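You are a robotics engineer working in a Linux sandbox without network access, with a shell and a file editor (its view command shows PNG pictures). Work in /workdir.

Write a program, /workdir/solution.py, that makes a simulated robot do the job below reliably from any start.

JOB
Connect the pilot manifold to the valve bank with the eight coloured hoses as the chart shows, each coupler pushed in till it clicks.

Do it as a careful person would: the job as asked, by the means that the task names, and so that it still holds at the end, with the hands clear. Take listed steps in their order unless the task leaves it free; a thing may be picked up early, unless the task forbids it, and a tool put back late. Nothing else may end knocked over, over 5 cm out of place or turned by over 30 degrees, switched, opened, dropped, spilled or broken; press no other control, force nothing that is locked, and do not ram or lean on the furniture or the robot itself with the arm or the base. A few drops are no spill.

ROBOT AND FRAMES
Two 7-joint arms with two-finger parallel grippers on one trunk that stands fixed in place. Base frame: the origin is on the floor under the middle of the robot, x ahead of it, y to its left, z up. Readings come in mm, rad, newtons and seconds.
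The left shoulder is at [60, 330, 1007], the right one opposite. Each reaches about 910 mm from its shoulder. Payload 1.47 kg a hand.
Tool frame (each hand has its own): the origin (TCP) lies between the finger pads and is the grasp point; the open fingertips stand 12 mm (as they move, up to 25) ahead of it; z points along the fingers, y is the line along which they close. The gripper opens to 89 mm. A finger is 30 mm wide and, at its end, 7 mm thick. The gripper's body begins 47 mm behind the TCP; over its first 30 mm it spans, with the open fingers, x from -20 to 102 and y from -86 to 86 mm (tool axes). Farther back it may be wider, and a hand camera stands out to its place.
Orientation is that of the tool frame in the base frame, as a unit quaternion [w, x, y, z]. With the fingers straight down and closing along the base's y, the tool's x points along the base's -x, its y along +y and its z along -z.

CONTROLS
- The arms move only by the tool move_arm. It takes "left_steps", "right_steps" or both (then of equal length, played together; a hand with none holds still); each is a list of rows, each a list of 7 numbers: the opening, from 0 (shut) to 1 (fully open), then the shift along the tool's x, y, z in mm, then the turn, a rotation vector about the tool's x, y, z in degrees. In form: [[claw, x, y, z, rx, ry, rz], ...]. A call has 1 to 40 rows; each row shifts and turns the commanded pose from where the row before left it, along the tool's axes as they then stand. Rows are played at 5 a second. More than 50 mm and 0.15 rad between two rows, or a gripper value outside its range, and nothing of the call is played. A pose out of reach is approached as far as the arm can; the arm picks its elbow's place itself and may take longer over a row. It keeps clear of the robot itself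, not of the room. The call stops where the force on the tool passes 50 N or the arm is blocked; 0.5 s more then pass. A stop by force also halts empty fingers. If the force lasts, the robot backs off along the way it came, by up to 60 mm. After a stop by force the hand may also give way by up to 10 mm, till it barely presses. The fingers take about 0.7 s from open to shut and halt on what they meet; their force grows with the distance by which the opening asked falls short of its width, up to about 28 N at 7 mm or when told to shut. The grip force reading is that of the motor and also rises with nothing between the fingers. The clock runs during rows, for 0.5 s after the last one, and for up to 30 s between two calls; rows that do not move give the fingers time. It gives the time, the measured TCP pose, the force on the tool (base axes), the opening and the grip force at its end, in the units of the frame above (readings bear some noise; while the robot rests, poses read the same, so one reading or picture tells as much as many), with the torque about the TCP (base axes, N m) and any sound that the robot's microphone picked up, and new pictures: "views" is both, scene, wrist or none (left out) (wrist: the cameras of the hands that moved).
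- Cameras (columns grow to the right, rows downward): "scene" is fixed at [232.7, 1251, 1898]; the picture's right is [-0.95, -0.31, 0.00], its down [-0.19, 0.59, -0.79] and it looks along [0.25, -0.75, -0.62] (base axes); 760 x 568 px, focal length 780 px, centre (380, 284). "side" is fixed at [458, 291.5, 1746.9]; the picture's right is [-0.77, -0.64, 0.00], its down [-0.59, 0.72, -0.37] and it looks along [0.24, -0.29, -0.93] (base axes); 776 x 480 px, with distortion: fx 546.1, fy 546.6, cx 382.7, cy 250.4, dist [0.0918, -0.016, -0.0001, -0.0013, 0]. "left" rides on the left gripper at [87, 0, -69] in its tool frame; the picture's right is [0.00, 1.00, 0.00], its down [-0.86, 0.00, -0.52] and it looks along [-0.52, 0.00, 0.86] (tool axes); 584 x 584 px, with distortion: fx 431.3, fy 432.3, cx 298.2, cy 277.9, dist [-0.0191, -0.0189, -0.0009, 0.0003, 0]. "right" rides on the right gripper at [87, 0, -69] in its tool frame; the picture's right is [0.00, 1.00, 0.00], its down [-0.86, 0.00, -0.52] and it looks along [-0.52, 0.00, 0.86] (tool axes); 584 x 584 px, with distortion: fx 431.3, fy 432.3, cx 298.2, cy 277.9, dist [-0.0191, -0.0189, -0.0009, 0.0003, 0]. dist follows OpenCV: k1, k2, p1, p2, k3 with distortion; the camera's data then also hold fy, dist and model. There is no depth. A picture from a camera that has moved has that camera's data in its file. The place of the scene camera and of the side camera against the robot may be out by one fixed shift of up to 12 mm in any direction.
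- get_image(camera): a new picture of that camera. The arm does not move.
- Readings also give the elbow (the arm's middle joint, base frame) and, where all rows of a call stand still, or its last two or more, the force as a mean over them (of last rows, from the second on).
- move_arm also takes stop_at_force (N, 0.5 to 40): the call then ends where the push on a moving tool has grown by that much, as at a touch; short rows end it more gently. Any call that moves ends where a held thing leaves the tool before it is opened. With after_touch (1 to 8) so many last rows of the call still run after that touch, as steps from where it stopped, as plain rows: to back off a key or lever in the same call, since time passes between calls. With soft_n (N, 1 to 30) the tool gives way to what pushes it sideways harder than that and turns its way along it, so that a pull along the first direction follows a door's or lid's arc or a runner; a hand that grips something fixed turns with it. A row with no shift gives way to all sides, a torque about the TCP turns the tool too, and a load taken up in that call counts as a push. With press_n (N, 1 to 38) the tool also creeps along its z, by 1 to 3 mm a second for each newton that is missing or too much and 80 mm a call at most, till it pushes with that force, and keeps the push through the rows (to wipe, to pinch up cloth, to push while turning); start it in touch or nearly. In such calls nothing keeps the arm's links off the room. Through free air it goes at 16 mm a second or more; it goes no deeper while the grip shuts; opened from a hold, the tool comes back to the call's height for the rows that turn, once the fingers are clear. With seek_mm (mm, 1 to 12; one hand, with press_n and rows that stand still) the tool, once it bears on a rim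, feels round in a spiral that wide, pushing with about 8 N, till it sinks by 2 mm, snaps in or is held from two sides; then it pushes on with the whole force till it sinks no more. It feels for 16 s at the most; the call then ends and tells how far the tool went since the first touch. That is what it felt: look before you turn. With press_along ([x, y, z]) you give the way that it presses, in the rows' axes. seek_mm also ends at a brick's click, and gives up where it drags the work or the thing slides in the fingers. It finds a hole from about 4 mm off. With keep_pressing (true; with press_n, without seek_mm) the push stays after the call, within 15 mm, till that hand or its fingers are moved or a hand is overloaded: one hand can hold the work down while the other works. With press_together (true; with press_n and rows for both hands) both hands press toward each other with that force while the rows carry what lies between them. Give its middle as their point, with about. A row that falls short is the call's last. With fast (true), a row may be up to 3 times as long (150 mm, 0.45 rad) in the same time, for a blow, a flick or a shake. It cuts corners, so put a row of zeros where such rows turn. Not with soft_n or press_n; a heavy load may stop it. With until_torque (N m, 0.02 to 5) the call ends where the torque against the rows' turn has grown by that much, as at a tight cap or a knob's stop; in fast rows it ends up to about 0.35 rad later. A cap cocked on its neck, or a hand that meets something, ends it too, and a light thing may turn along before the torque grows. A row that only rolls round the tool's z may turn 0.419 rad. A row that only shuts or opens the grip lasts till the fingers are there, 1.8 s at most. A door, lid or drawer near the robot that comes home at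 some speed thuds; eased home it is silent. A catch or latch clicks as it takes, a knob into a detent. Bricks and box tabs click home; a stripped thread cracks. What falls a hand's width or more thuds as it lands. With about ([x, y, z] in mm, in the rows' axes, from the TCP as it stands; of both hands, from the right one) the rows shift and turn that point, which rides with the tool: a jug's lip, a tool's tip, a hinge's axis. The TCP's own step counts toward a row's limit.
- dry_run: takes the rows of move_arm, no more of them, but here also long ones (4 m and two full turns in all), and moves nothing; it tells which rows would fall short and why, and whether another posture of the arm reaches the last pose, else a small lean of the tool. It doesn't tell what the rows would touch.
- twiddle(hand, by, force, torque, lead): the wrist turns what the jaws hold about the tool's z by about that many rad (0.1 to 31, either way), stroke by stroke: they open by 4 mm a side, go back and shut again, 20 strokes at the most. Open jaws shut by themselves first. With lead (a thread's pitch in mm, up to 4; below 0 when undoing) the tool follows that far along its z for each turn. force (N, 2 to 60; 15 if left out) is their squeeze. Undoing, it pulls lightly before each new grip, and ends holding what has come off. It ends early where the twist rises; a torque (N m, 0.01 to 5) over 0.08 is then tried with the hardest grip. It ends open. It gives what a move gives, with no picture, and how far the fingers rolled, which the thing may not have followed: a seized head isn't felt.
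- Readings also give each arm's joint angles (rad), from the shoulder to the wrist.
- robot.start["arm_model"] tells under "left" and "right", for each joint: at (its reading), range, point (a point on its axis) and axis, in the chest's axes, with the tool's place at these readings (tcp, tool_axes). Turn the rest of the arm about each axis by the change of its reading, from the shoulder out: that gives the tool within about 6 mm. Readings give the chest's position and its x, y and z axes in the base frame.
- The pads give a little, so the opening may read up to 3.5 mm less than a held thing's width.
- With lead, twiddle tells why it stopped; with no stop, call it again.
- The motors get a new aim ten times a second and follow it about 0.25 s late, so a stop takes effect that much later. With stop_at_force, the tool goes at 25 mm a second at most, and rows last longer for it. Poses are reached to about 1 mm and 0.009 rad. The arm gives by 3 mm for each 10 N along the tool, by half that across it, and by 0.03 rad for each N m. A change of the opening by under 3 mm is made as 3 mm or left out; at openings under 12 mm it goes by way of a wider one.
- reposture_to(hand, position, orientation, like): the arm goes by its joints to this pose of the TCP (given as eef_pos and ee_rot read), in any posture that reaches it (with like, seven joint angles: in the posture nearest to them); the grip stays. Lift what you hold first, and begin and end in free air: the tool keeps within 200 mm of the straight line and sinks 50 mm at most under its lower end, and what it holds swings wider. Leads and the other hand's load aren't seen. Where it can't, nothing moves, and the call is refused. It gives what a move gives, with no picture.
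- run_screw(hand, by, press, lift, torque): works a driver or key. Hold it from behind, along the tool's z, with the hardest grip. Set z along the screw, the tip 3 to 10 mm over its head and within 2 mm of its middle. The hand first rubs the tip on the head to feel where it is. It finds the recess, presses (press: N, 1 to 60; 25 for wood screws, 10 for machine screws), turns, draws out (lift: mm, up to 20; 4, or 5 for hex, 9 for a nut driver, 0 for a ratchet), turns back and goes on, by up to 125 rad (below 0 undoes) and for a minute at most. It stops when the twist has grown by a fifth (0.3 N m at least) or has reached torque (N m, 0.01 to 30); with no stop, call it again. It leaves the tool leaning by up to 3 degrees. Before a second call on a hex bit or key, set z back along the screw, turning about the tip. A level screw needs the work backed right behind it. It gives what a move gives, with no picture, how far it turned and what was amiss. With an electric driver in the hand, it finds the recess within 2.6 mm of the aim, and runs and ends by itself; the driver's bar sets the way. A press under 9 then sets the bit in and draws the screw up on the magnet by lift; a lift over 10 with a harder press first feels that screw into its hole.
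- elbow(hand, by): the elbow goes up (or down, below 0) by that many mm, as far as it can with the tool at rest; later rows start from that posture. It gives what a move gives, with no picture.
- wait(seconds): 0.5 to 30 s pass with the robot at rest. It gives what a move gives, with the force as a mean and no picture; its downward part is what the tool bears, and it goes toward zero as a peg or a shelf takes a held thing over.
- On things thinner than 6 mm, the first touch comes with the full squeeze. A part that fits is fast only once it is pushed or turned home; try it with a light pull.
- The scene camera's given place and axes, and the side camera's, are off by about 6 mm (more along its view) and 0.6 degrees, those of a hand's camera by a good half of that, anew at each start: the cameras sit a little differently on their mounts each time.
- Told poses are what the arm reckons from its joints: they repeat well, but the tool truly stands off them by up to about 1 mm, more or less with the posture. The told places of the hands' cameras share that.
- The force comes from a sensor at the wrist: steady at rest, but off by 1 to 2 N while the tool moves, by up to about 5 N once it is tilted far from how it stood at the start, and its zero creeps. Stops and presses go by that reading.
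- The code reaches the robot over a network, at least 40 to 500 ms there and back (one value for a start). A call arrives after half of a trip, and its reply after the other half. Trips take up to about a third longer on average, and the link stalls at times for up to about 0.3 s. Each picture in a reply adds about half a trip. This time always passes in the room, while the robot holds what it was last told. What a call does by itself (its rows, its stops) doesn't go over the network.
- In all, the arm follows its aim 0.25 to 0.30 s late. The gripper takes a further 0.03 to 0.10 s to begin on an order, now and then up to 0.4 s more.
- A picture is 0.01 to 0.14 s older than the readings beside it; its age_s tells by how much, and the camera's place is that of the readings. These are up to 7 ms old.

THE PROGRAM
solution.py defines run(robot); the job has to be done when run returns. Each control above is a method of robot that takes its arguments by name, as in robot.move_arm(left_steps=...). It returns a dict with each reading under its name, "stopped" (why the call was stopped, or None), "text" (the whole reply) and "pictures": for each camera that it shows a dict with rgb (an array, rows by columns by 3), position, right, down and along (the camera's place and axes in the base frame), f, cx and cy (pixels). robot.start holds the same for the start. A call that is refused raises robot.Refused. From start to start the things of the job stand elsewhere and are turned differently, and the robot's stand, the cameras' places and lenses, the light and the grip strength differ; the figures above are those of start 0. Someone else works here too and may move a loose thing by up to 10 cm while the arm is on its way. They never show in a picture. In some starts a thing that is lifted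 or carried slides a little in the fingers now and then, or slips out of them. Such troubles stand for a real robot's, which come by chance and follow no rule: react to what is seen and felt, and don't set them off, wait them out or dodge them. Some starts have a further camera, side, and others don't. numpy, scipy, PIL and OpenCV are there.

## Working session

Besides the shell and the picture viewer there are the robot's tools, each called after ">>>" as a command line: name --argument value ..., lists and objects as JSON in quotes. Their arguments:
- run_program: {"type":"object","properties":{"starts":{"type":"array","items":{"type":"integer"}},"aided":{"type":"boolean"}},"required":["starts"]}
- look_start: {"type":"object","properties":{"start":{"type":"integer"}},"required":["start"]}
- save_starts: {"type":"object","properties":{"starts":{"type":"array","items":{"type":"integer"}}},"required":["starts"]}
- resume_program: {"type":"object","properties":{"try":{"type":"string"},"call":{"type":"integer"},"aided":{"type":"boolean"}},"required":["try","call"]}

Start 0 reads:
time: 0.0
left_eef_pos: [435.3, 154.9, 1011.1]
left_ee_rot: [-0.001, 0.001, 1.0, 0.001]
left_force: [0.0, 0.0, 0.0]
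left_wrist_torque: [0.0, 0.0, 0.0]
left_finger_gap: 89.0
left_grip_force: 0.1
left_joint angles: [0.693, -0.215, -0.234, 2.135, -0.054, 1.218, -2.662]
left_elbow: [57.8, 346.9, 1304.0]
right_eef_pos: [419.6, -195.5, 1011.8]
right_ee_rot: [0.0, 0.0, 1.0, 0.0]
right_force: [0.0, 0.0, 0.0]
right_wrist_torque: [0.0, 0.0, 0.0]
right_finger_gap: 89.0
right_grip_force: 0.0
right_joint angles: [1.405, -0.531, -0.866, 2.213, -0.41, 1.312, -2.421]
right_elbow: [80.0, -454.1, 1276.9]
chest position: [0.1, -0.0, 1007.1]
chest axes: [[1.0, 0.0, 0.0], [0.0, 1.0, 0.0], [0.0, 0.0, 1.0]]
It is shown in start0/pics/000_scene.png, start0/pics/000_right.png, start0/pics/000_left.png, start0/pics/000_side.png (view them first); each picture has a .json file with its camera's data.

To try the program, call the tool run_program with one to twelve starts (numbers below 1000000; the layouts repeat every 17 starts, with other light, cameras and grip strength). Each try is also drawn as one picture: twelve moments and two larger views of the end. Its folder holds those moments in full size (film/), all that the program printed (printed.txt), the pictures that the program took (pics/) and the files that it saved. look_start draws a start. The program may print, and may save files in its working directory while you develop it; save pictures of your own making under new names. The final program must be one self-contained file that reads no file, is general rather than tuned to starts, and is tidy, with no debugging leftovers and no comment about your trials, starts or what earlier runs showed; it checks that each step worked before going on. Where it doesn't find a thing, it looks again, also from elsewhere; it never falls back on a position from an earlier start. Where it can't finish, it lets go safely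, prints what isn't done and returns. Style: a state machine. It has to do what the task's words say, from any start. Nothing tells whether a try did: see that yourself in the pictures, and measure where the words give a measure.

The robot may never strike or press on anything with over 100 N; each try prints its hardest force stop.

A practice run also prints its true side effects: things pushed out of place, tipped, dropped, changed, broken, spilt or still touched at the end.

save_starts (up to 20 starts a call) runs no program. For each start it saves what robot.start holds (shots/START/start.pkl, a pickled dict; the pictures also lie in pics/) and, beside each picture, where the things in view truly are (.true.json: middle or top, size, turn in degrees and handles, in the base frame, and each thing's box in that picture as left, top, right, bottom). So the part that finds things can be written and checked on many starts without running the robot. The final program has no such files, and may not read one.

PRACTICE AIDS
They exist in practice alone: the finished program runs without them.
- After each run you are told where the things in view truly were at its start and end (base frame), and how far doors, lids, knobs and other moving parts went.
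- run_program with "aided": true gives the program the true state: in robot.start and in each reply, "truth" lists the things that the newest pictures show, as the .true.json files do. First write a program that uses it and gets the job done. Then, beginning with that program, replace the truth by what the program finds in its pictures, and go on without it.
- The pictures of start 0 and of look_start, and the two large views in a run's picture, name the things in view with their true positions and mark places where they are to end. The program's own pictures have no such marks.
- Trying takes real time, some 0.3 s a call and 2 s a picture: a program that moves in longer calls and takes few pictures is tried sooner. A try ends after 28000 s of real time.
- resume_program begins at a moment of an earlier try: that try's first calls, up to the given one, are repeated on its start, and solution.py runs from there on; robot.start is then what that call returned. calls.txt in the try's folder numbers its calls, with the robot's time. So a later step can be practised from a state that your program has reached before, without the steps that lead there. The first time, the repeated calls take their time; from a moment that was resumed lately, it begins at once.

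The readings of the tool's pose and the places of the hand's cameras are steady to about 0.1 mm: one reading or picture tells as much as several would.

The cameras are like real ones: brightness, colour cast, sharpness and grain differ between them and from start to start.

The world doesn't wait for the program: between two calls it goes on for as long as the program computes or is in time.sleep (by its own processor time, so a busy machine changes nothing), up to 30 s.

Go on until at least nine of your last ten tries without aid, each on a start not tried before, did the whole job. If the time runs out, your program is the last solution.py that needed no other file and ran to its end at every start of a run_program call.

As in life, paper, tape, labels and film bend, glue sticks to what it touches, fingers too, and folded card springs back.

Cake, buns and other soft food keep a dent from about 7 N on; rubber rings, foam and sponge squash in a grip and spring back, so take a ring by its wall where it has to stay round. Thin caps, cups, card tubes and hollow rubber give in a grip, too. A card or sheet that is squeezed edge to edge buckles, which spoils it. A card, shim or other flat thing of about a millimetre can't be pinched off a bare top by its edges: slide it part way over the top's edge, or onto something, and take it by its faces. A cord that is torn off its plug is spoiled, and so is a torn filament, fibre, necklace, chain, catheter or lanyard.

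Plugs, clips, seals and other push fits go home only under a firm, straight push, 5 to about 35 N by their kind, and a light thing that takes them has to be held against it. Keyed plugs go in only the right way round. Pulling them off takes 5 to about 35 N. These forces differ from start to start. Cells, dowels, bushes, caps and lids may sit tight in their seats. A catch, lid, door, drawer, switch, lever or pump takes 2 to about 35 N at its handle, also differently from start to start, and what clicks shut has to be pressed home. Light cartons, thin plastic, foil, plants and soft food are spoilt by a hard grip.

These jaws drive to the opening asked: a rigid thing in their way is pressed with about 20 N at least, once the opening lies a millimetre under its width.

```bash
cd /workdir; ls -laR . | head -60; cat start0/pics/*.json; nproc; free -g; python3 -V
```

```text
.:
total 16
drwxr-xr-x  4 agent agent 4096 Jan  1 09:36 .
drwxr-xr-x 22 root  root  4096 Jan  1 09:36 ..
drwxr-xr-x  2 agent agent 4096 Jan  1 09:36 pics
drwxr-xr-x  3 agent agent 4096 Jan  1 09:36 start0

./pics:
total 8
drwxr-xr-x 2 agent agent 4096 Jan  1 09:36 .
drwxr-xr-x 4 agent agent 4096 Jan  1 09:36 ..

./start0:
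total 12
drwxr-xr-x 3 agent agent 4096 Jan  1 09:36 .
drwxr-xr-x 4 agent agent 4096 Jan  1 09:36 ..
drwxr-xr-x 2 agent agent 4096 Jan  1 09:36 pics

./start0/pics:
total 2124
drwxr-xr-x 2 agent agent   4096 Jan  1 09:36 .
drwxr-xr-x 3 agent agent   4096 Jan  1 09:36 ..
-rw-r--r-- 1 agent agent    275 Jan  1  1970 000_left.json
-rw-r--r-- 1 agent agent 416881 Jan  1  1970 000_left.png
-rw-r--r-- 1 agent agent    274 Jan  1  1970 000_right.json
-rw-r--r-- 1 agent agent 490735 Jan  1  1970 000_right.png
-rw-r--r-- 1 agent agent    198 Jan  1  1970 000_scene.json
-rw-r--r-- 1 agent agent 651159 Jan  1  1970 000_scene.png
-rw-r--r-- 1 agent agent    276 Jan  1  1970 000_side.json
-rw-r--r-- 1 agent agent 586240 Jan  1  1970 000_side.png
{"position": [349.6, 154.9, 1080.6], "right": [0.0034, 1.0, -0.0014], "down": [0.8569, -0.0022, 0.5155], "along": [0.5155, -0.0029, -0.8569], "f": 431.3, "cx": 298.2, "cy": 277.9, "fy": 432.3, "dist": [-0.0191, -0.0189, -0.0009, 0.0003, 0], "model": "radial", "age_s": 0.022}{"position": [332.6, -195.9, 1080.8], "right": [0.0007, 1.0, -0.002], "down": [0.8558, 0.0005, 0.5172], "along": [0.5172, -0.0021, -0.8558], "f": 431.3, "cx": 298.2, "cy": 277.9, "fy": 432.3, "dist": [-0.0191, -0.0189, -0.0009, 0.0003, 0], "model": "radial", "age_s": 0.031}{"position": [232.7, 1251.0, 1898.0], "right": [-0.9495, -0.3139, 0.0], "down": [-0.1939, 0.5867, -0.7863], "along": [0.2468, -0.7465, -0.6179], "f": 780.3, "cx": 380.0, "cy": 284.0, "age_s": 0.041}{"position": [458.0, 291.5, 1746.9], "right": [-0.7719, -0.6358, 0.0], "down": [-0.5894, 0.7156, -0.3749], "along": [0.2383, -0.2894, -0.9271], "f": 546.1, "cx": 382.7, "cy": 250.4, "fy": 546.6, "dist": [0.0918, -0.016, -0.0001, -0.0013, 0], "model": "radial", "age_s": 0.024}2
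               total        used        free      shared  buff/cache   available
Mem:               3           0           3           0           0           3
Swap:              0           0           0
Python 3.13.15
```

View /workdir/start0/pics/000_scene.png

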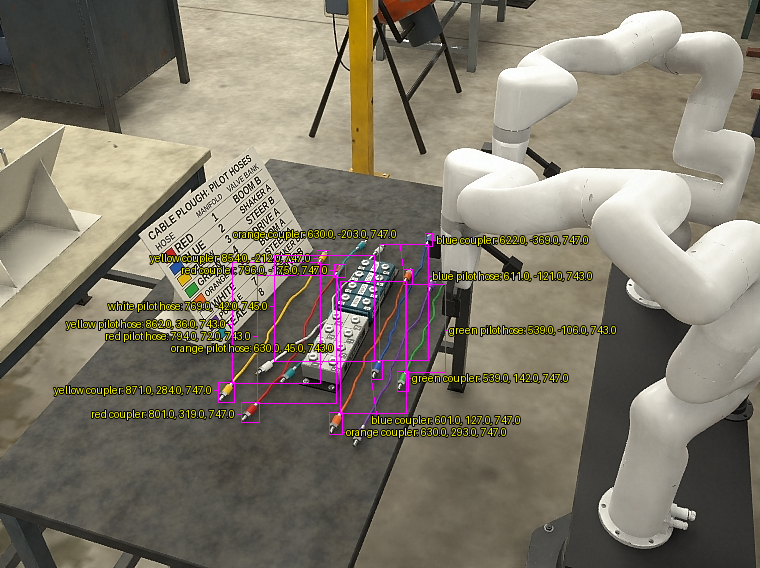

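View /workdir/start0/pics/000_right.png

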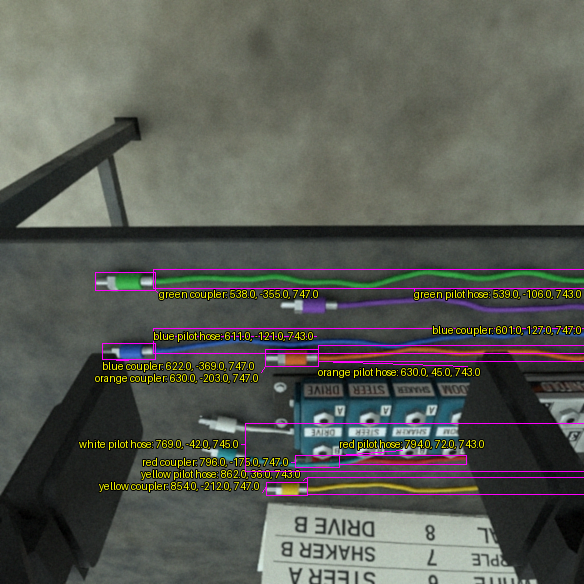

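View /workdir/start0/pics/000_left.png

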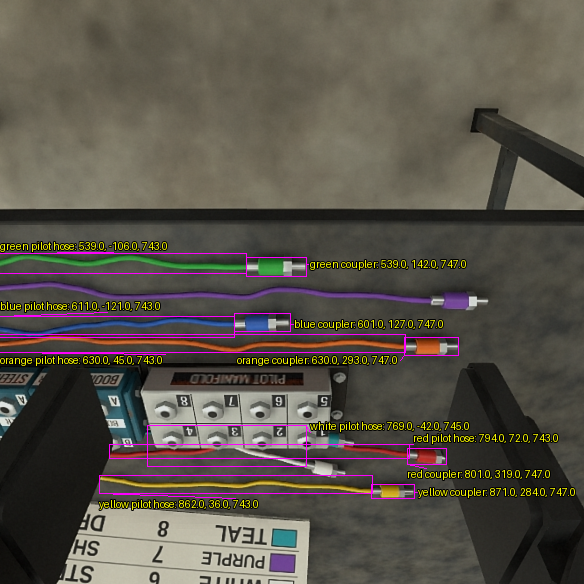

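View /workdir/start0/pics/000_side.png

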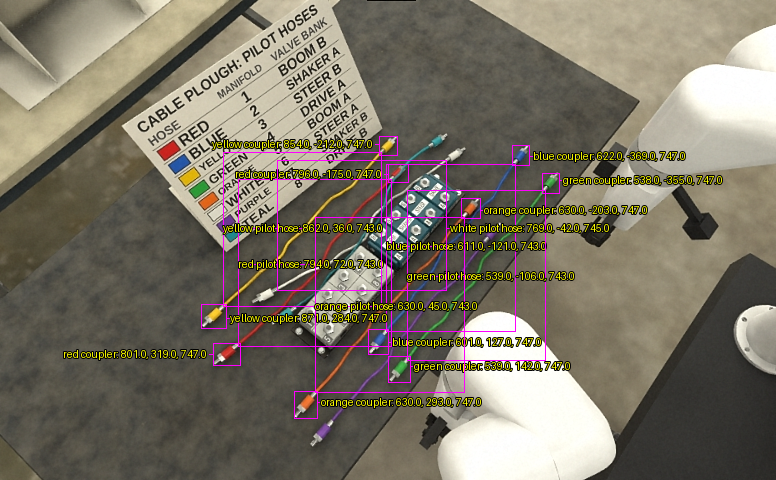

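>>> save_starts --starts '[0,1,2,3,4,5,6,7,8,9,10,11,12,13,14,15,16]'

```text
shots/0: start.pkl, pics/000_scene.true.json, pics/000_right.true.json, pics/000_left.true.json, pics/000_side.true.json
shots/1: start.pkl, pics/000_scene.true.json, pics/000_right.true.json, pics/000_left.true.json, pics/000_side.true.json
shots/2: start.pkl, pics/000_scene.true.json, pics/000_right.true.json, pics/000_left.true.json, pics/000_side.true.json
shots/3: start.pkl, pics/000_scene.true.json, pics/000_right.true.json, pics/000_left.true.json, pics/000_side.true.json
shots/4: start.pkl, pics/000_scene.true.json, pics/000_right.true.json, pics/000_left.true.json, pics/000_side.true.json
shots/5: start.pkl, pics/000_scene.true.json, pics/000_right.true.json, pics/000_left.true.json, pics/000_side.true.json
shots/6: start.pkl, pics/000_scene.true.json, pics/000_right.true.json, pics/000_left.true.json, pics/000_side.true.json
shots/7: start.pkl, pics/000_scene.true.json, pics/000_right.true.json, pics/000_left.true.json, pics/000_side.true.json
shots/8: start.pkl, pics/000_scene.true.json, pics/000_right.true.json, pics/000_left.true.json, pics/000_side.true.json
shots/9: start.pkl, pics/000_scene.true.json, pics/000_right.true.json, pics/000_left.true.json, pics/000_side.true.json
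shots/10: start.pkl, pics/000_scene.true.json, pics/000_right.true.json, pics/000_left.true.json, pics/000_side.true.json
shots/11: start.pkl, pics/000_scene.true.json, pics/000_right.true.json, pics/000_left.true.json, pics/000_side.true.json
shots/12: start.pkl, pics/000_scene.true.json, pics/000_right.true.json, pics/000_left.true.json, pics/000_side.true.json
shots/13: start.pkl, pics/000_scene.true.json, pics/000_right.true.json, pics/000_left.true.json, pics/000_side.true.json
shots/14: start.pkl, pics/000_scene.true.json, pics/000_right.true.json, pics/000_left.true.json, pics/000_side.true.json
shots/15: start.pkl, pics/000_scene.true.json, pics/000_right.true.json, pics/000_left.true.json, pics/000_side.true.json
shots/16: start.pkl, pics/000_scene.true.json, pics/000_right.true.json, pics/000_left.true.json, pics/000_side.true.json
```

```bash
cd /workdir; ls -R shots/0; cat shots/0/pics/000_scene.true.json; echo; python3 -c "
import pickle
d=pickle.load(open('shots/0/start.pkl','rb'))
for k,v in d.items():
    if k=='pictures':
        for c,p in v.items(): print(c,{a:(b.shape if a=='rgb' else b) for a,b in p.items()})
    else: print(k,v)
"; pip list 2>/dev/null; fc-list | head -30
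```

```text
shots/0:
pics
start.pkl

shots/0/pics:
000_left.json
000_left.png
000_left.true.json
000_right.json
000_right.png
000_right.true.json
000_scene.json
000_scene.png
000_scene.true.json
000_side.json
000_side.png
000_side.true.json
{"time_s": 0.0, "things": [{"name": "red pilot hose", "centre": [794.0, 72.0, 743.0], "corners": [[798.0, 295.0, 747.0], [798.0, 295.0, 747.0], [798.0, -150.0, 747.0], [798.0, -150.0, 747.0]], "top_z": 747.0, "box": [257, 275, 336, 403]}, {"name": "red coupler", "centre": [801.0, 319.0, 747.0], "size": [17.0, 14.0, 53.0], "yaw": -9.0, "tilt": 90, "foot_top_z": [736.0, 758.0], "box": [241, 402, 259, 422]}, {"name": "red coupler", "centre": [796.0, -175.0, 747.0], "size": [17.0, 14.0, 53.0], "yaw": -4.0, "tilt": 90, "foot_top_z": [736.0, 758.0], "box": [334, 264, 345, 277]}, {"name": "blue pilot hose", "centre": [611.0, -121.0, 743.0], "corners": [[602.0, 103.0, 747.0], [602.0, 103.0, 747.0], [621.0, -345.0, 747.0], [621.0, -345.0, 747.0]], "top_z": 747.0, "box": [379, 244, 428, 360]}, {"name": "blue coupler", "centre": [601.0, 127.0, 747.0], "size": [17.0, 14.0, 53.0], "yaw": 2.0, "tilt": 90, "foot_top_z": [736.0, 758.0], "box": [371, 360, 382, 379]}, {"name": "blue coupler", "centre": [622.0, -369.0, 747.0], "size": [17.0, 14.0, 53.0], "yaw": 2.0, "tilt": 90, "foot_top_z": [736.0, 758.0], "box": [425, 233, 432, 246]}, {"name": "yellow pilot hose", "centre": [862.0, 36.0, 743.0], "corners": [[870.0, 260.0, 747.0], [855.0, -188.0, 747.0], [855.0, -188.0, 747.0], [870.0, 260.0, 747.0]], "top_z": 747.0, "box": [232, 262, 320, 383]}, {"name": "yellow coupler", "centre": [871.0, 284.0, 747.0], "size": [17.0, 14.0, 53.0], "yaw": -2.0, "tilt": 90, "foot_top_z": [736.0, 758.0], "box": [218, 382, 234, 402]}, {"name": "yellow coupler", "centre":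 [854.0, -212.0, 747.0], "size": [17.0, 14.0, 53.0], "yaw": -2.0, "tilt": 90, "foot_top_z": [736.0, 758.0], "box": [317, 250, 329, 264]}, {"name": "green pilot hose", "centre": [539.0, -106.0, 743.0], "corners": [[539.0, 118.0, 747.0], [539.0, 118.0, 747.0], [539.0, -330.0, 747.0], [539.0, -330.0, 747.0]], "top_z": 747.0, "box": [405, 284, 445, 372]}, {"name": "green coupler", "centre": [539.0, 142.0, 747.0], "size": [17.0, 14.0, 53.0], "yaw": 0.0, "tilt": 90, "foot_top_z": [736.0, 758.0], "box": [397, 371, 408, 391]}, {"name": "green coupler", "centre": [538.0, -355.0, 747.0], "size": [17.0, 14.0, 53.0], "yaw": 0.0, "tilt": 90, "foot_top_z": [736.0, 758.0]}, {"name": "orange pilot hose", "centre": [630.0, 45.0, 743.0], "corners": [[630.0, 269.0, 747.0], [630.0, 269.0, 747.0], [630.0, -179.0, 747.0], [630.0, -179.0, 747.0]], "top_z": 747.0, "box": [340, 281, 406, 413]}, {"name": "orange coupler", "centre": [630.0, 293.0, 747.0], "size": [17.0, 14.0, 53.0], "yaw": 0.0, "tilt": 90, "foot_top_z": [736.0, 758.0], "box": [329, 412, 342, 434]}, {"name": "orange coupler", "centre": [630.0, -203.0, 747.0], "size": [17.0, 14.0, 53.0], "yaw": 0.0, "tilt": 90, "foot_top_z": [736.0, 758.0], "box": [403, 269, 412, 284]}, {"name": "white pilot hose", "centre": [769.0, -42.0, 745.0], "corners": [[816.0, 173.0, 747.0], [736.0, -260.0, 747.0], [736.0, -260.0, 747.0], [816.0, 173.0, 747.0]], "top_z": 748.0, "box": [274, 255, 374, 361]}]}
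stopped None
text time: 0.0
left_eef_pos: [435.3, 154.9, 1011.1]
left_ee_rot: [-0.001, 0.001, 1.0, 0.001]
left_force: [0.0, 0.0, 0.0]
left_wrist_torque: [0.0, 0.0, 0.0]
left_finger_gap: 89.0
left_grip_force: 0.1
left_joint angles: [0.693, -0.215, -0.234, 2.135, -0.054, 1.218, -2.662]
left_elbow: [57.8, 346.9, 1304.0]
right_eef_pos: [419.6, -195.5, 1011.8]
right_ee_rot: [0.0, 0.0, 1.0, 0.0]
right_force: [0.0, 0.0, 0.0]
right_wrist_torque: [0.0, 0.0, 0.0]
right_finger_gap: 89.0
right_grip_force: 0.0
right_joint angles: [1.405, -0.531, -0.866, 2.213, -0.41, 1.312, -2.421]
right_elbow: [80.0, -454.1, 1276.9]
chest position: [0.1, -0.0, 1007.1]
chest axes: [[1.0, 0.0, 0.0], [0.0, 1.0, 0.0], [0.0, 0.0, 1.0]]
time 0.0
left_eef_pos [435.3, 154.9, 1011.1]
left_ee_rot [-0.001, 0.001, 1.0, 0.001]
left_force [0.0, 0.0, 0.0]
left_wrist_torque [0.0, 0.0, 0.0]
left_finger_gap 89.0
left_grip_force 0.1
left_joint angles [0.693, -0.215, -0.234, 2.135, -0.054, 1.218, -2.662]
left_elbow [57.8, 346.9, 1304.0]
right_eef_pos [419.6, -195.5, 1011.8]
right_ee_rot [0.0, 0.0, 1.0, 0.0]
right_force [0.0, 0.0, 0.0]
right_wrist_torque [0.0, 0.0, 0.0]
right_finger_gap 89.0
right_grip_force 0.0
right_joint angles [1.405, -0.531, -0.866, 2.213, -0.41, 1.312, -2.421]
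right_elbow [80.0, -454.1, 1276.9]
chest position [0.1, -0.0, 1007.1]
chest axes [[1.0, 0.0, 0.0], [0.0, 1.0, 0.0], [0.0, 0.0, 1.0]]
scene {'position': array([ 232.7, 1251. , 1898. ]), 'right': array([-0.9495, -0.3139,  0.    ]), 'down': array([-0.1939,  0.5867, -0.7863]), 'along': array([ 0.2468, -0.7465, -0.6179]), 'f': 780.3, 'cx': 380.0, 'cy': 284.0, 'age_s': 0.041, 'rgb': (568, 760, 3)}
right {'position': array([ 332.6, -195.9, 1080.8]), 'right': array([ 7.e-04,  1.e+00, -2.e-03]), 'down': array([8.558e-01, 5.000e-04, 5.172e-01]), 'along': array([ 0.5172, -0.0021, -0.8558]), 'f': 431.3, 'cx': 298.2, 'cy': 277.9, 'fy': 432.3, 'dist': array([-0.0191, -0.0189, -0.0009,  0.0003,  0.    ]), 'model': 'radial', 'age_s': 0.031, 'rgb': (584, 584, 3)}
left {'position': array([ 349.6,  154.9, 1080.6]), 'right': array([ 0.0034,  1.    , -0.0014]), 'down': array([ 0.8569, -0.0022,  0.5155]), 'along': array([ 0.5155, -0.0029, -0.8569]), 'f': 431.3, 'cx': 298.2, 'cy': 277.9, 'fy': 432.3, 'dist': array([-0.0191, -0.0189, -0.0009,  0.0003,  0.    ]), 'model': 'radial', 'age_s': 0.022, 'rgb': (584, 584, 3)}
side {'position': array([ 458. ,  291.5, 1746.9]), 'right': array([-0.7719, -0.6358,  0.    ]), 'down': array([-0.5894,  0.7156, -0.3749]), 'along': array([ 0.2383, -0.2894, -0.9271]), 'f': 546.1, 'cx': 382.7, 'cy': 250.4, 'fy': 546.6, 'dist': array([ 0.0918, -0.016 , -0.0001, -0.0013,  0.    ]), 'model': 'radial', 'age_s': 0.024, 'rgb': (480, 776, 3)}
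arm_model {'left': {'at': [0.6922, -0.2152, -0.23387, 2.13489, -0.05358, 1.21824, -2.6611], 'range': [[-3.05433, 3.05433], [-2.02458, 2.05949], [-3.05433, 3.05433], [-0.05236, 3.15905], [-3.05433, 3.05433], [-1.65806, 3.10669], [-3.05433, 3.05433]], 'point': [[60.0, 330.0, 0.0], [60.0, 330.0, 0.0], [11.8, 369.9, 286.2], [58.0, 347.4, 297.1], [368.4, 189.7, 251.0], [368.4, 189.7, 251.0], [435.6, 154.6, 153.8]], 'axis': [[0.0, 0.0, -1.0], [0.6383, 0.7698, 0.0], [0.1643, -0.1363, -0.9769], [0.4466, 0.8933, -0.0495], [-0.8311, 0.4347, 0.3468], [0.4637, 0.886, 0.0008], [0.0011, -0.0015, 1.0]], 'slides': [False, False, False, False, False, False, False], 'tcp': [435.4, 154.8, 4.0], 'tool_axes': [[-1.0, 0.0017, 0.0011], [0.0017, 1.0, 0.0014], [-0.0011, 0.0015, -1.0]]}, 'right': {'at': [1.40516, -0.52971, -0.86603, 2.2122, -0.40963, 1.31319, -2.4199], 'range': [[-3.05433, 3.05433], [-2.02458, 2.05949], [-3.05433, 3.05433], [-0.05236, 3.15905], [-3.05433, 3.05433], [-1.65806, 3.10669], [-3.05433, 3.05433]], 'point': [[60.0, -330.0, 0.0], [60.0, -330.0, 0.0], [35.6, -476.0, 252.8], [79.9, -453.7, 270.0], [362.4, -245.9, 251.8], [362.4, -245.9, 251.8], [419.5, -195.6, 154.8]], 'axis': [[0.0, 0.0, 1.0], [-0.9863, 0.1648, 0.0], [-0.0833, -0.4984, 0.8629], [-0.5306, 0.7552, 0.385], [0.7257, 0.6394, -0.254], [-0.6612, 0.7503, -0.0003], [0.0007, 0.0002, -1.0]], 'slides': [False, False, False, False, False, False, False], 'tcp': [419.6, -195.6, 5.0], 'tool_axes': [[-1.0, -0.0007, -0.0007], [-0.0007, 1.0, 0.0002], [0.0007, 0.0002, -1.0]]}}bash: fc-list: command not found
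```

View /workdir/tmp/side0.png

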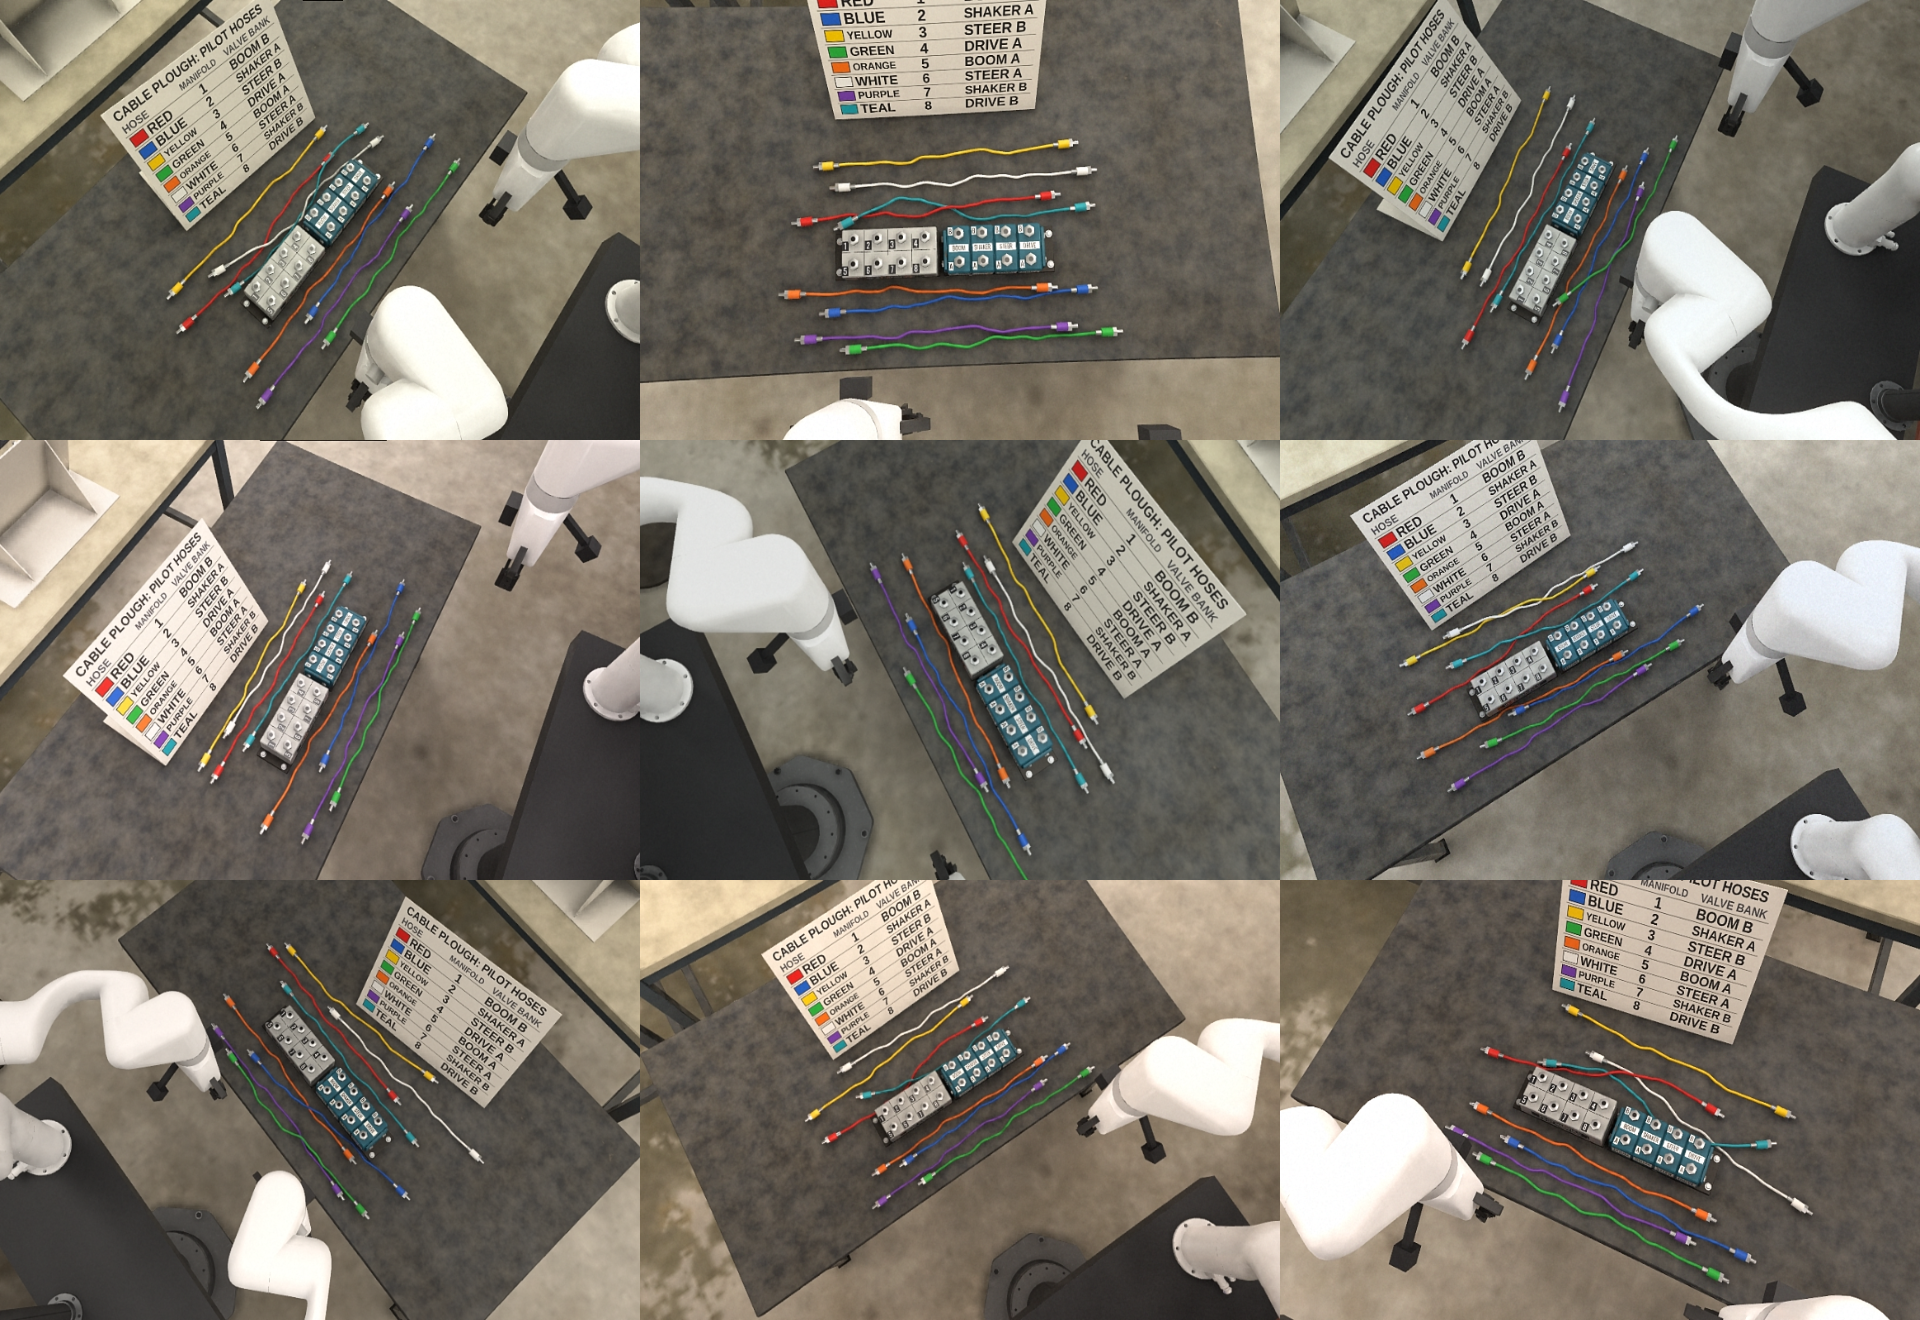

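View /workdir/tmp/side1.png

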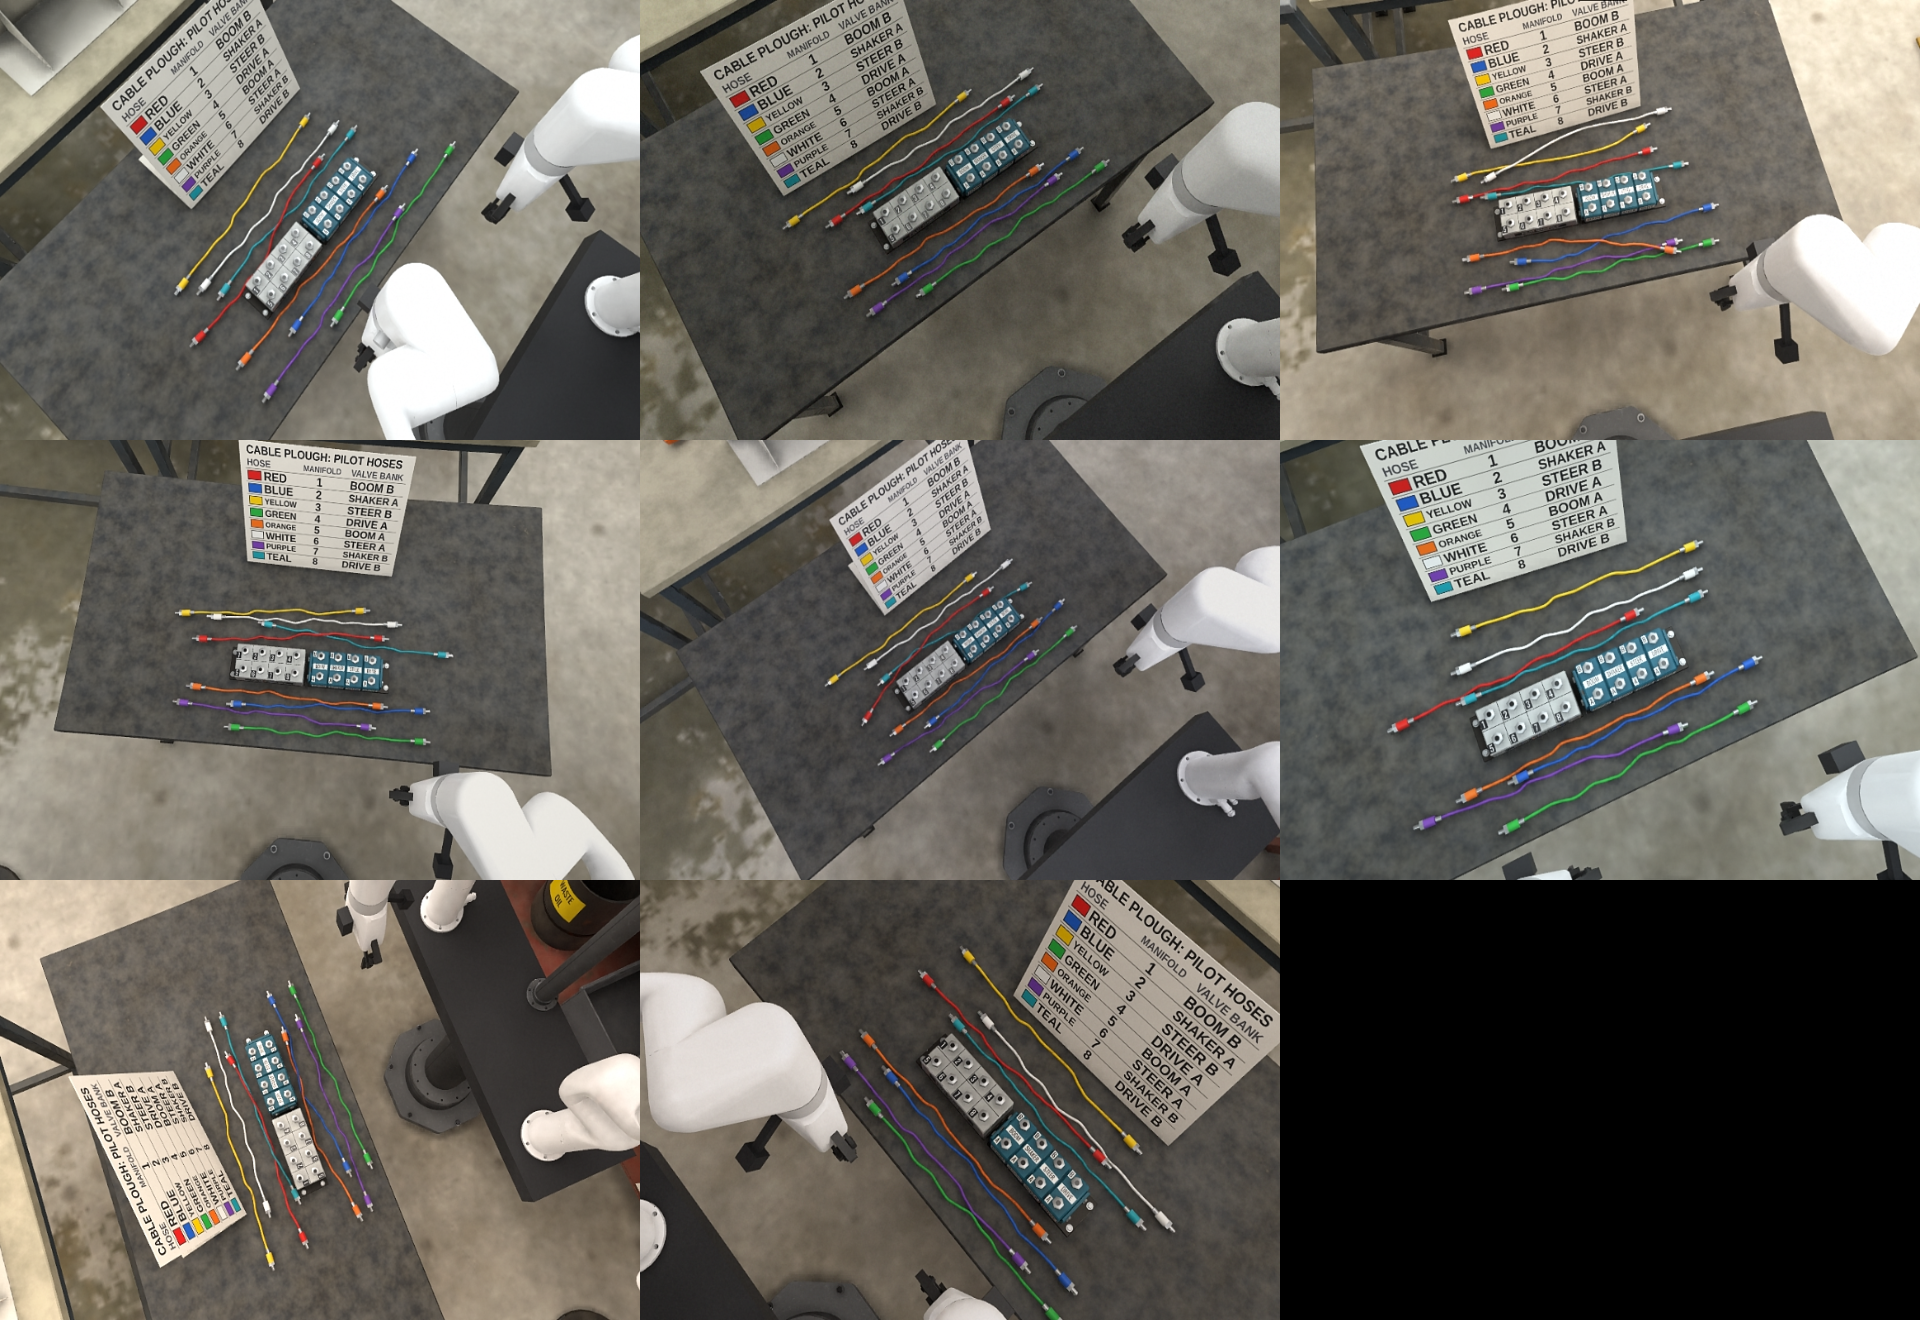

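```bash
cd /workdir; python3 -c "
import json,glob
names=set()
for s in range(17):
    T={}
    for f in glob.glob(f'shots/{s}/pics/*.true.json'):
        for t in json.load(open(f))['things']:
            names.add(t['name'])
            T[(t['name'],tuple(t['centre']))]=t
    print(s)
    for k,t in sorted(T.items()):
        if 'hose' not in k[0]: print('   ',k[0],t['centre'],t.get('yaw'),t.get('tilt'), t.get('size') if 'coupler' not in k[0] else '')
print(names)
" | head -150
```

```text
0
    blue coupler [601.0, 127.0, 747.0] 2.0 90 
    blue coupler [622.0, -369.0, 747.0] 2.0 90 
    green coupler [538.0, -355.0, 747.0] 0.0 90 
    green coupler [539.0, 142.0, 747.0] 0.0 90 
    orange coupler [630.0, -203.0, 747.0] 0.0 90 
    orange coupler [630.0, 293.0, 747.0] 0.0 90 
    red coupler [796.0, -175.0, 747.0] -4.0 90 
    red coupler [801.0, 319.0, 747.0] -9.0 90 
    yellow coupler [854.0, -212.0, 747.0] -2.0 90 
    yellow coupler [871.0, 284.0, 747.0] -2.0 90 
1
    blue coupler [601.0, 218.0, 747.0] 3.0 90 
    blue coupler [625.0, -279.0, 747.0] 3.0 90 
    green coupler [536.0, 177.0, 747.0] 2.0 90 
    green coupler [549.0, -320.0, 747.0] 1.0 90 
    orange coupler [631.0, -201.0, 747.0] -1.0 90 
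    orange coupler [636.0, 296.0, 747.0] -1.0 90 
    red coupler [767.0, 276.0, 747.0] 5.0 90 
    red coupler [799.0, -219.0, 747.0] 4.0 90 
    yellow coupler [871.0, 234.0, 747.0] 3.0 90 
    yellow coupler [897.0, -262.0, 747.0] 3.0 90 
2
    blue coupler [599.0, -274.0, 747.0] 0.0 90 
    blue coupler [601.0, 223.0, 747.0] 0.0 90 
    green coupler [542.0, -340.0, 747.0] 0.0 90 
    green coupler [633.0, 139.0, 752.0] -30.0 89 
    orange coupler [630.0, -203.0, 747.0] 0.0 90 
    orange coupler [630.0, 294.0, 747.0] 0.0 90 
    red coupler [790.0, 305.0, 747.0] 0.0 90 
    red coupler [794.0, -192.0, 747.0] 0.0 90 
    yellow coupler [877.0, 181.0, 747.0] 5.0 90 
    yellow coupler [922.0, -314.0, 747.0] 5.0 90 
3
    blue coupler [595.0, 150.0, 747.0] 3.0 90 
    blue coupler [624.0, -346.0, 747.0] 3.0 90 
    green coupler [535.0, 207.0, 747.0] 2.0 90 
    green coupler [552.0, -289.0, 747.0] 2.0 90 
    orange coupler [628.0, -176.0, 747.0] -2.0 90 
    orange coupler [646.0, 320.0, 747.0] -2.0 90 
    red coupler [799.0, 290.0, 747.0] 0.0 90 
    red coupler [804.0, -207.0, 747.0] 0.0 90 
    yellow coupler [840.0, 283.0, 747.0] 3.0 90 
    yellow coupler [865.0, -213.0, 747.0] 3.0 90 
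4
    blue coupler [596.0, -316.0, 747.0] 0.0 90 
    blue coupler [598.0, 181.0, 747.0] 0.0 90 
    green coupler [540.0, 82.0, 747.0] 3.0 90 
    green coupler [569.0, -415.0, 747.0] 4.0 90 
    orange coupler [623.0, -192.0, 747.0] -4.0 90 
    orange coupler [655.0, 304.0, 747.0] -4.0 90 
    red coupler [795.0, 287.0, 747.0] 1.0 90 
    red coupler [806.0, -210.0, 747.0] 1.0 90 
    yellow coupler [855.0, -182.0, 747.0] -2.0 90 
    yellow coupler [873.0, 314.0, 747.0] -2.0 90 
5
    blue coupler [621.0, -370.0, 747.0] 3.0 90 
    blue coupler [636.0, 127.0, 747.0] -7.0 90 
    green coupler [576.0, -282.0, 747.0] -4.0 90 
    green coupler [605.0, 214.0, 747.0] -11.0 90 
    orange coupler [624.0, -147.0, 747.0] -3.0 90 
    orange coupler [660.0, 349.0, 747.0] -4.0 90 
    red coupler [757.0, 330.0, 747.0] -1.0 90 
    red coupler [801.0, -161.0, 747.0] -1.0 90 
    yellow coupler [836.0, -190.0, 747.0] 3.0 90 
    yellow coupler [866.0, 304.0, 747.0] -2.0 90 
6
    blue coupler [592.0, 164.0, 747.0] 4.0 90 
    blue coupler [671.0, -326.0, 747.0] 6.0 90 
    green coupler [547.0, 201.0, 747.0] -3.0 90 
    green coupler [568.0, -292.0, 747.0] 1.0 90 
    orange coupler [626.0, -180.0, 747.0] 0.0 90 
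    orange coupler [631.0, 317.0, 747.0] -1.0 90 
    red coupler [807.0, 347.0, 747.0] 0.0 90 
    red coupler [808.0, -150.0, 747.0] 0.0 90 
    yellow coupler [848.0, 317.0, 747.0] 2.0 90 
    yellow coupler [913.0, -175.0, 747.0] 12.0 90 
7
    blue coupler [600.0, 180.0, 747.0] 2.0 90 
    blue coupler [613.0, -317.0, 747.0] 3.0 90 
    green coupler [531.0, -336.0, 747.0] -1.0 90 
    green coupler [538.0, 161.0, 747.0] -1.0 90 
    orange coupler [619.0, 250.0, 747.0] 0.0 90 
    orange coupler [621.0, -247.0, 747.0] 1.0 90 
    red coupler [751.0, 323.0, 747.0] -4.0 90 
    red coupler [794.0, -166.0, 747.0] -4.0 90 
    yellow coupler [825.0, 335.0, 747.0] 4.0 90 
    yellow coupler [862.0, -161.0, 747.0] 4.0 90 
8
    blue coupler [583.0, -314.0, 747.0] -1.0 90 
    blue coupler [594.0, 183.0, 747.0] -1.0 90 
    green coupler [532.0, -276.0, 747.0] -1.0 90 
    green coupler [544.0, 221.0, 747.0] -1.0 90 
    orange coupler [619.0, -224.0, 747.0] -1.0 90 
    orange coupler [629.0, 273.0, 747.0] -1.0 90 
    red coupler [743.0, 304.0, 747.0] 5.0 90 
    red coupler [816.0, -179.0, 747.0] -11.0 90 
    yellow coupler [868.0, -314.0, 747.0] -4.0 90 
    yellow coupler [899.0, 182.0, 747.0] -4.0 90 
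9
    blue coupler [597.0, 182.0, 747.0] 3.0 90 
    blue coupler [619.0, -314.0, 747.0] 3.0 90 
    green coupler [535.0, 104.0, 747.0] 2.0 90 
    green coupler [555.0, -393.0, 747.0] 2.0 90 
    orange coupler [626.0, -189.0, 747.0] -2.0 90 
    orange coupler [644.0, 307.0, 747.0] -2.0 90 
    red coupler [755.0, 342.0, 747.0] -7.0 90 
    red coupler [803.0, -148.0, 747.0] -1.0 90 
    yellow coupler [865.0, 288.0, 747.0] 4.0 90 
    yellow coupler [900.0, -208.0, 747.0] 4.0 90 
10
    blue coupler [594.0, -285.0, 747.0] 0.0 90 
    blue coupler [595.0, 212.0, 747.0] 0.0 90 
    green coupler [536.0, -318.0, 747.0] -1.0 90 
    green coupler [544.0, 179.0, 747.0] -1.0 90 
    orange coupler [617.0, -182.0, 747.0] -2.0 90 
    orange coupler [632.0, 314.0, 747.0] -2.0 90 
    red coupler [785.0, 274.0, 747.0] 1.0 90 
    red coupler [791.0, -222.0, 747.0] 1.0 90 
    yellow coupler [838.0, 356.0, 747.0] 3.0 90 
    yellow coupler [864.0, -140.0, 747.0] 3.0 90 
11
    blue coupler [599.0, 164.0, 747.0] -7.0 90 
    blue coupler [633.0, -328.0, 747.0] 2.0 90 
    green coupler [545.0, 191.0, 747.0] 1.0 90 
    green coupler [551.0, -306.0, 747.0] 1.0 90 
    orange coupler [551.0, -208.0, 752.0] -21.0 91 
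    orange coupler [630.0, 277.0, 747.0] 0.0 90 
    red coupler [775.0, 288.0, 747.0] 3.0 90 
    red coupler [804.0, -208.0, 747.0] 3.0 90 
    yellow coupler [829.0, 287.0, 747.0] -170.0 90 
    yellow coupler [866.0, -206.0, 747.0] 16.0 90 
12
    blue coupler [598.0, 187.0, 747.0] 3.0 90 
    blue coupler [622.0, -310.0, 747.0] 3.0 90 
    green coupler [542.0, 185.0, 747.0] 1.0 90 
    green coupler [549.0, -312.0, 747.0] 1.0 90 
    orange coupler [624.0, -197.0, 747.0] -1.0 90 
    orange coupler [632.0, 300.0, 747.0] -1.0 90 
    red coupler [755.0, 301.0, 747.0] 2.0 90 
    red coupler [797.0, -193.0, 747.0] 0.0 90 
    yellow coupler [818.0, 358.0, 747.0] 6.0 90 
    yellow coupler [866.0, -137.0, 747.0] 6.0 90 
13
    blue coupler [603.0, 173.0, 747.0] 0.0 90 
    blue coupler [630.0, -323.0, 747.0] 5.0 90 
    green coupler [545.0, 195.0, 747.0] 1.0 90 
    green coupler [551.0, -302.0, 747.0] 1.0 90 
    orange coupler [632.0, -236.0, 747.0] 1.0 90 
    orange coupler [644.0, 261.0, 747.0] -2.0 90 
```

```bash
cd /workdir; python3 -c "
import pickle,numpy as np,cv2
for c in ['scene']:
  ims=[]
  for s in range(17):
    d=pickle.load(open(f'shots/{s}/start.pkl','rb'))
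    print(s,d['left_eef_pos'],d['left_ee_rot'],d['right_eef_pos'],d['right_ee_rot'],d['chest position'], d['left_joint angles'], d['right_joint angles'])
"
```

```text
0 [435.3, 154.9, 1011.1] [-0.001, 0.001, 1.0, 0.001] [419.6, -195.5, 1011.8] [0.0, 0.0, 1.0, 0.0] [0.1, -0.0, 1007.1] [0.693, -0.215, -0.234, 2.135, -0.054, 1.218, -2.662] [1.405, -0.531, -0.866, 2.213, -0.41, 1.312, -2.421]
1 [451.7, 99.6, 1028.7] [0.0, 0.0, 1.0, 0.0] [398.8, -234.5, 1088.6] [0.0, 0.0, 1.0, 0.0] [-0.1, 0.1, 1007.0] [0.482, -0.082, 0.047, 1.955, 0.005, 1.271, -2.613] [1.346, -0.66, -0.745, 2.08, -0.429, 1.578, -2.429]
2 [445.8, 124.5, 1033.3] [0.0, 0.0, 1.0, 0.0] [435.6, -226.8, 1104.0] [0.0, -0.002, 1.0, 0.001] [-0.0, -0.0, 1006.9] [0.712, -0.145, -0.208, 2.004, -0.031, 1.279, -2.625] [1.669, -0.7, -0.946, 1.911, -0.552, 1.67, -2.354]
3 [382.0, 568.5, 1056.3] [0.0, 0.001, 1.0, 0.001] [402.2, -228.8, 1103.9] [0.001, 0.0, 1.0, 0.0] [0.1, 0.1, 1007.2] [-0.819, -0.271, 0.159, 2.059, 0.042, 1.347, 2.464] [1.363, -0.628, -0.745, 2.021, -0.41, 1.607, -2.435]
4 [447.1, 119.0, 1043.6] [0.0, 0.0, 1.0, 0.0] [450.8, -302.4, 1020.7] [0.0, 0.0, 1.0, 0.0] [-0.2, 0.1, 1007.0] [0.913, -0.141, -0.386, 1.962, -0.054, 1.311, -2.597] [1.18, -0.527, -0.909, 2.164, -0.419, 1.34, -2.698]
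5 [380.5, 570.3, 1083.0] [0.0, 0.0, 1.0, 0.0] [419.3, -257.6, 1079.9] [0.0, 0.001, 1.0, 0.001] [-0.0, 0.1, 1007.1] [-0.834, -0.269, 0.162, 1.983, 0.044, 1.424, 2.459] [1.555, -0.805, -0.894, 2.047, -0.597, 1.655, -2.353]
6 [450.2, 108.0, 1020.3] [0.0, 0.0, 1.0, 0.0] [409.3, -215.5, 1065.0] [0.001, 0.0, 1.0, 0.0] [0.0, -0.1, 1007.0] [0.476, -0.098, 0.04, 1.995, 0.005, 1.244, -2.628] [1.372, -0.602, -0.787, 2.114, -0.415, 1.487, -2.424]
7 [383.4, 566.1, 1083.6] [0.001, 0.001, 1.0, 0.0] [418.2, -197.6, 1034.4] [0.0, 0.0, 1.0, 0.0] [0.1, -0.0, 1007.1] [-0.86, -0.269, 0.195, 1.979, 0.054, 1.426, 2.461] [1.401, -0.541, -0.84, 2.161, -0.401, 1.379, -2.423]
8 [436.6, 153.1, 1005.5] [0.0, 0.0, 1.0, 0.0] [418.8, -267.9, 1104.8] [0.0, 0.0, 1.0, 0.0] [0.0, -0.0, 1007.1] [0.691, -0.206, -0.232, 2.143, -0.051, 1.201, -2.66] [1.536, -0.785, -0.864, 1.977, -0.576, 1.714, -2.389]
9 [452.0, 101.1, 1009.7] [0.001, 0.0, 1.0, 0.0] [411.9, -211.5, 1037.5] [0.001, 0.001, 1.0, 0.0] [-0.1, -0.1, 1007.0] [0.478, -0.077, 0.049, 2.004, 0.003, 1.213, -2.615] [1.388, -0.599, -0.826, 2.178, -0.435, 1.412, -2.41]
10 [379.7, 571.2, 1089.8] [0.0, -0.001, 1.0, 0.0] [357.1, -159.2, 1091.4] [-0.002, 0.001, 1.0, 0.001] [-0.1, -0.2, 1007.0] [-0.84, -0.265, 0.164, 1.96, 0.044, 1.443, 2.456] [1.115, -0.517, -0.442, 2.112, -0.209, 1.506, -2.4]
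11 [381.7, 568.5, 1090.7] [0.0, 0.0, 1.0, 0.0] [383.6, -259.1, 1056.3] [0.0, 0.001, 1.0, -0.001] [0.1, -0.1, 1007.1] [-0.831, -0.265, 0.164, 1.958, 0.044, 1.445, 2.464] [1.276, -0.764, -0.733, 2.225, -0.483, 1.541, -2.424]
12 [470.5, 642.9, 1041.5] [0.0, 0.0, 1.0, 0.0] [423.4, -255.5, 1060.3] [0.001, 0.0, 1.0, 0.0] [-0.1, 0.1, 1007.2] [-0.431, 0.129, -0.237, 1.674, 0.031, 1.34, 2.468] [1.566, -0.819, -0.925, 2.093, -0.623, 1.611, -2.34]
13 [470.8, 642.1, 1035.2] [0.0, 0.0, 1.0, 0.0] [393.9, -242.5, 1055.1] [0.0, 0.0, 1.0, -0.001] [-0.0, 0.1, 1007.0] [-0.431, 0.129, -0.236, 1.693, 0.031, 1.323, 2.47] [1.311, -0.705, -0.756, 2.197, -0.463, 1.506, -2.421]
14 [436.6, 152.5, 1022.7] [0.0, 0.001, 1.0, 0.0] [399.1, -235.7, 1071.4] [0.001, 0.0, 1.0, 0.001] [0.0, 0.1, 1007.0] [0.696, -0.215, -0.234, 2.101, -0.052, 1.25, -2.658] [1.335, -0.672, -0.756, 2.135, -0.443, 1.534, -2.426]
15 [471.6, 641.7, 1008.6] [0.0, 0.0, 1.0, 0.0] [413.0, -209.3, 1030.1] [-0.001, 0.002, 1.0, 0.0] [-0.0, -0.2, 1007.0] [-0.291, 0.141, -0.382, 1.761, 0.056, 1.25, 2.452] [1.379, -0.585, -0.831, 2.194, -0.426, 1.386, -2.416]
16 [442.1, 135.3, 1030.6] [-0.001, 0.0, 1.0, 0.0] [421.8, -191.6, 1049.2] [0.001, 0.0, 1.0, 0.0] [-0.0, 0.0, 1007.0] [0.777, -0.175, -0.281, 2.037, -0.051, 1.272, -2.628] [1.429, -0.524, -0.843, 2.105, -0.389, 1.414, -2.419]
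```

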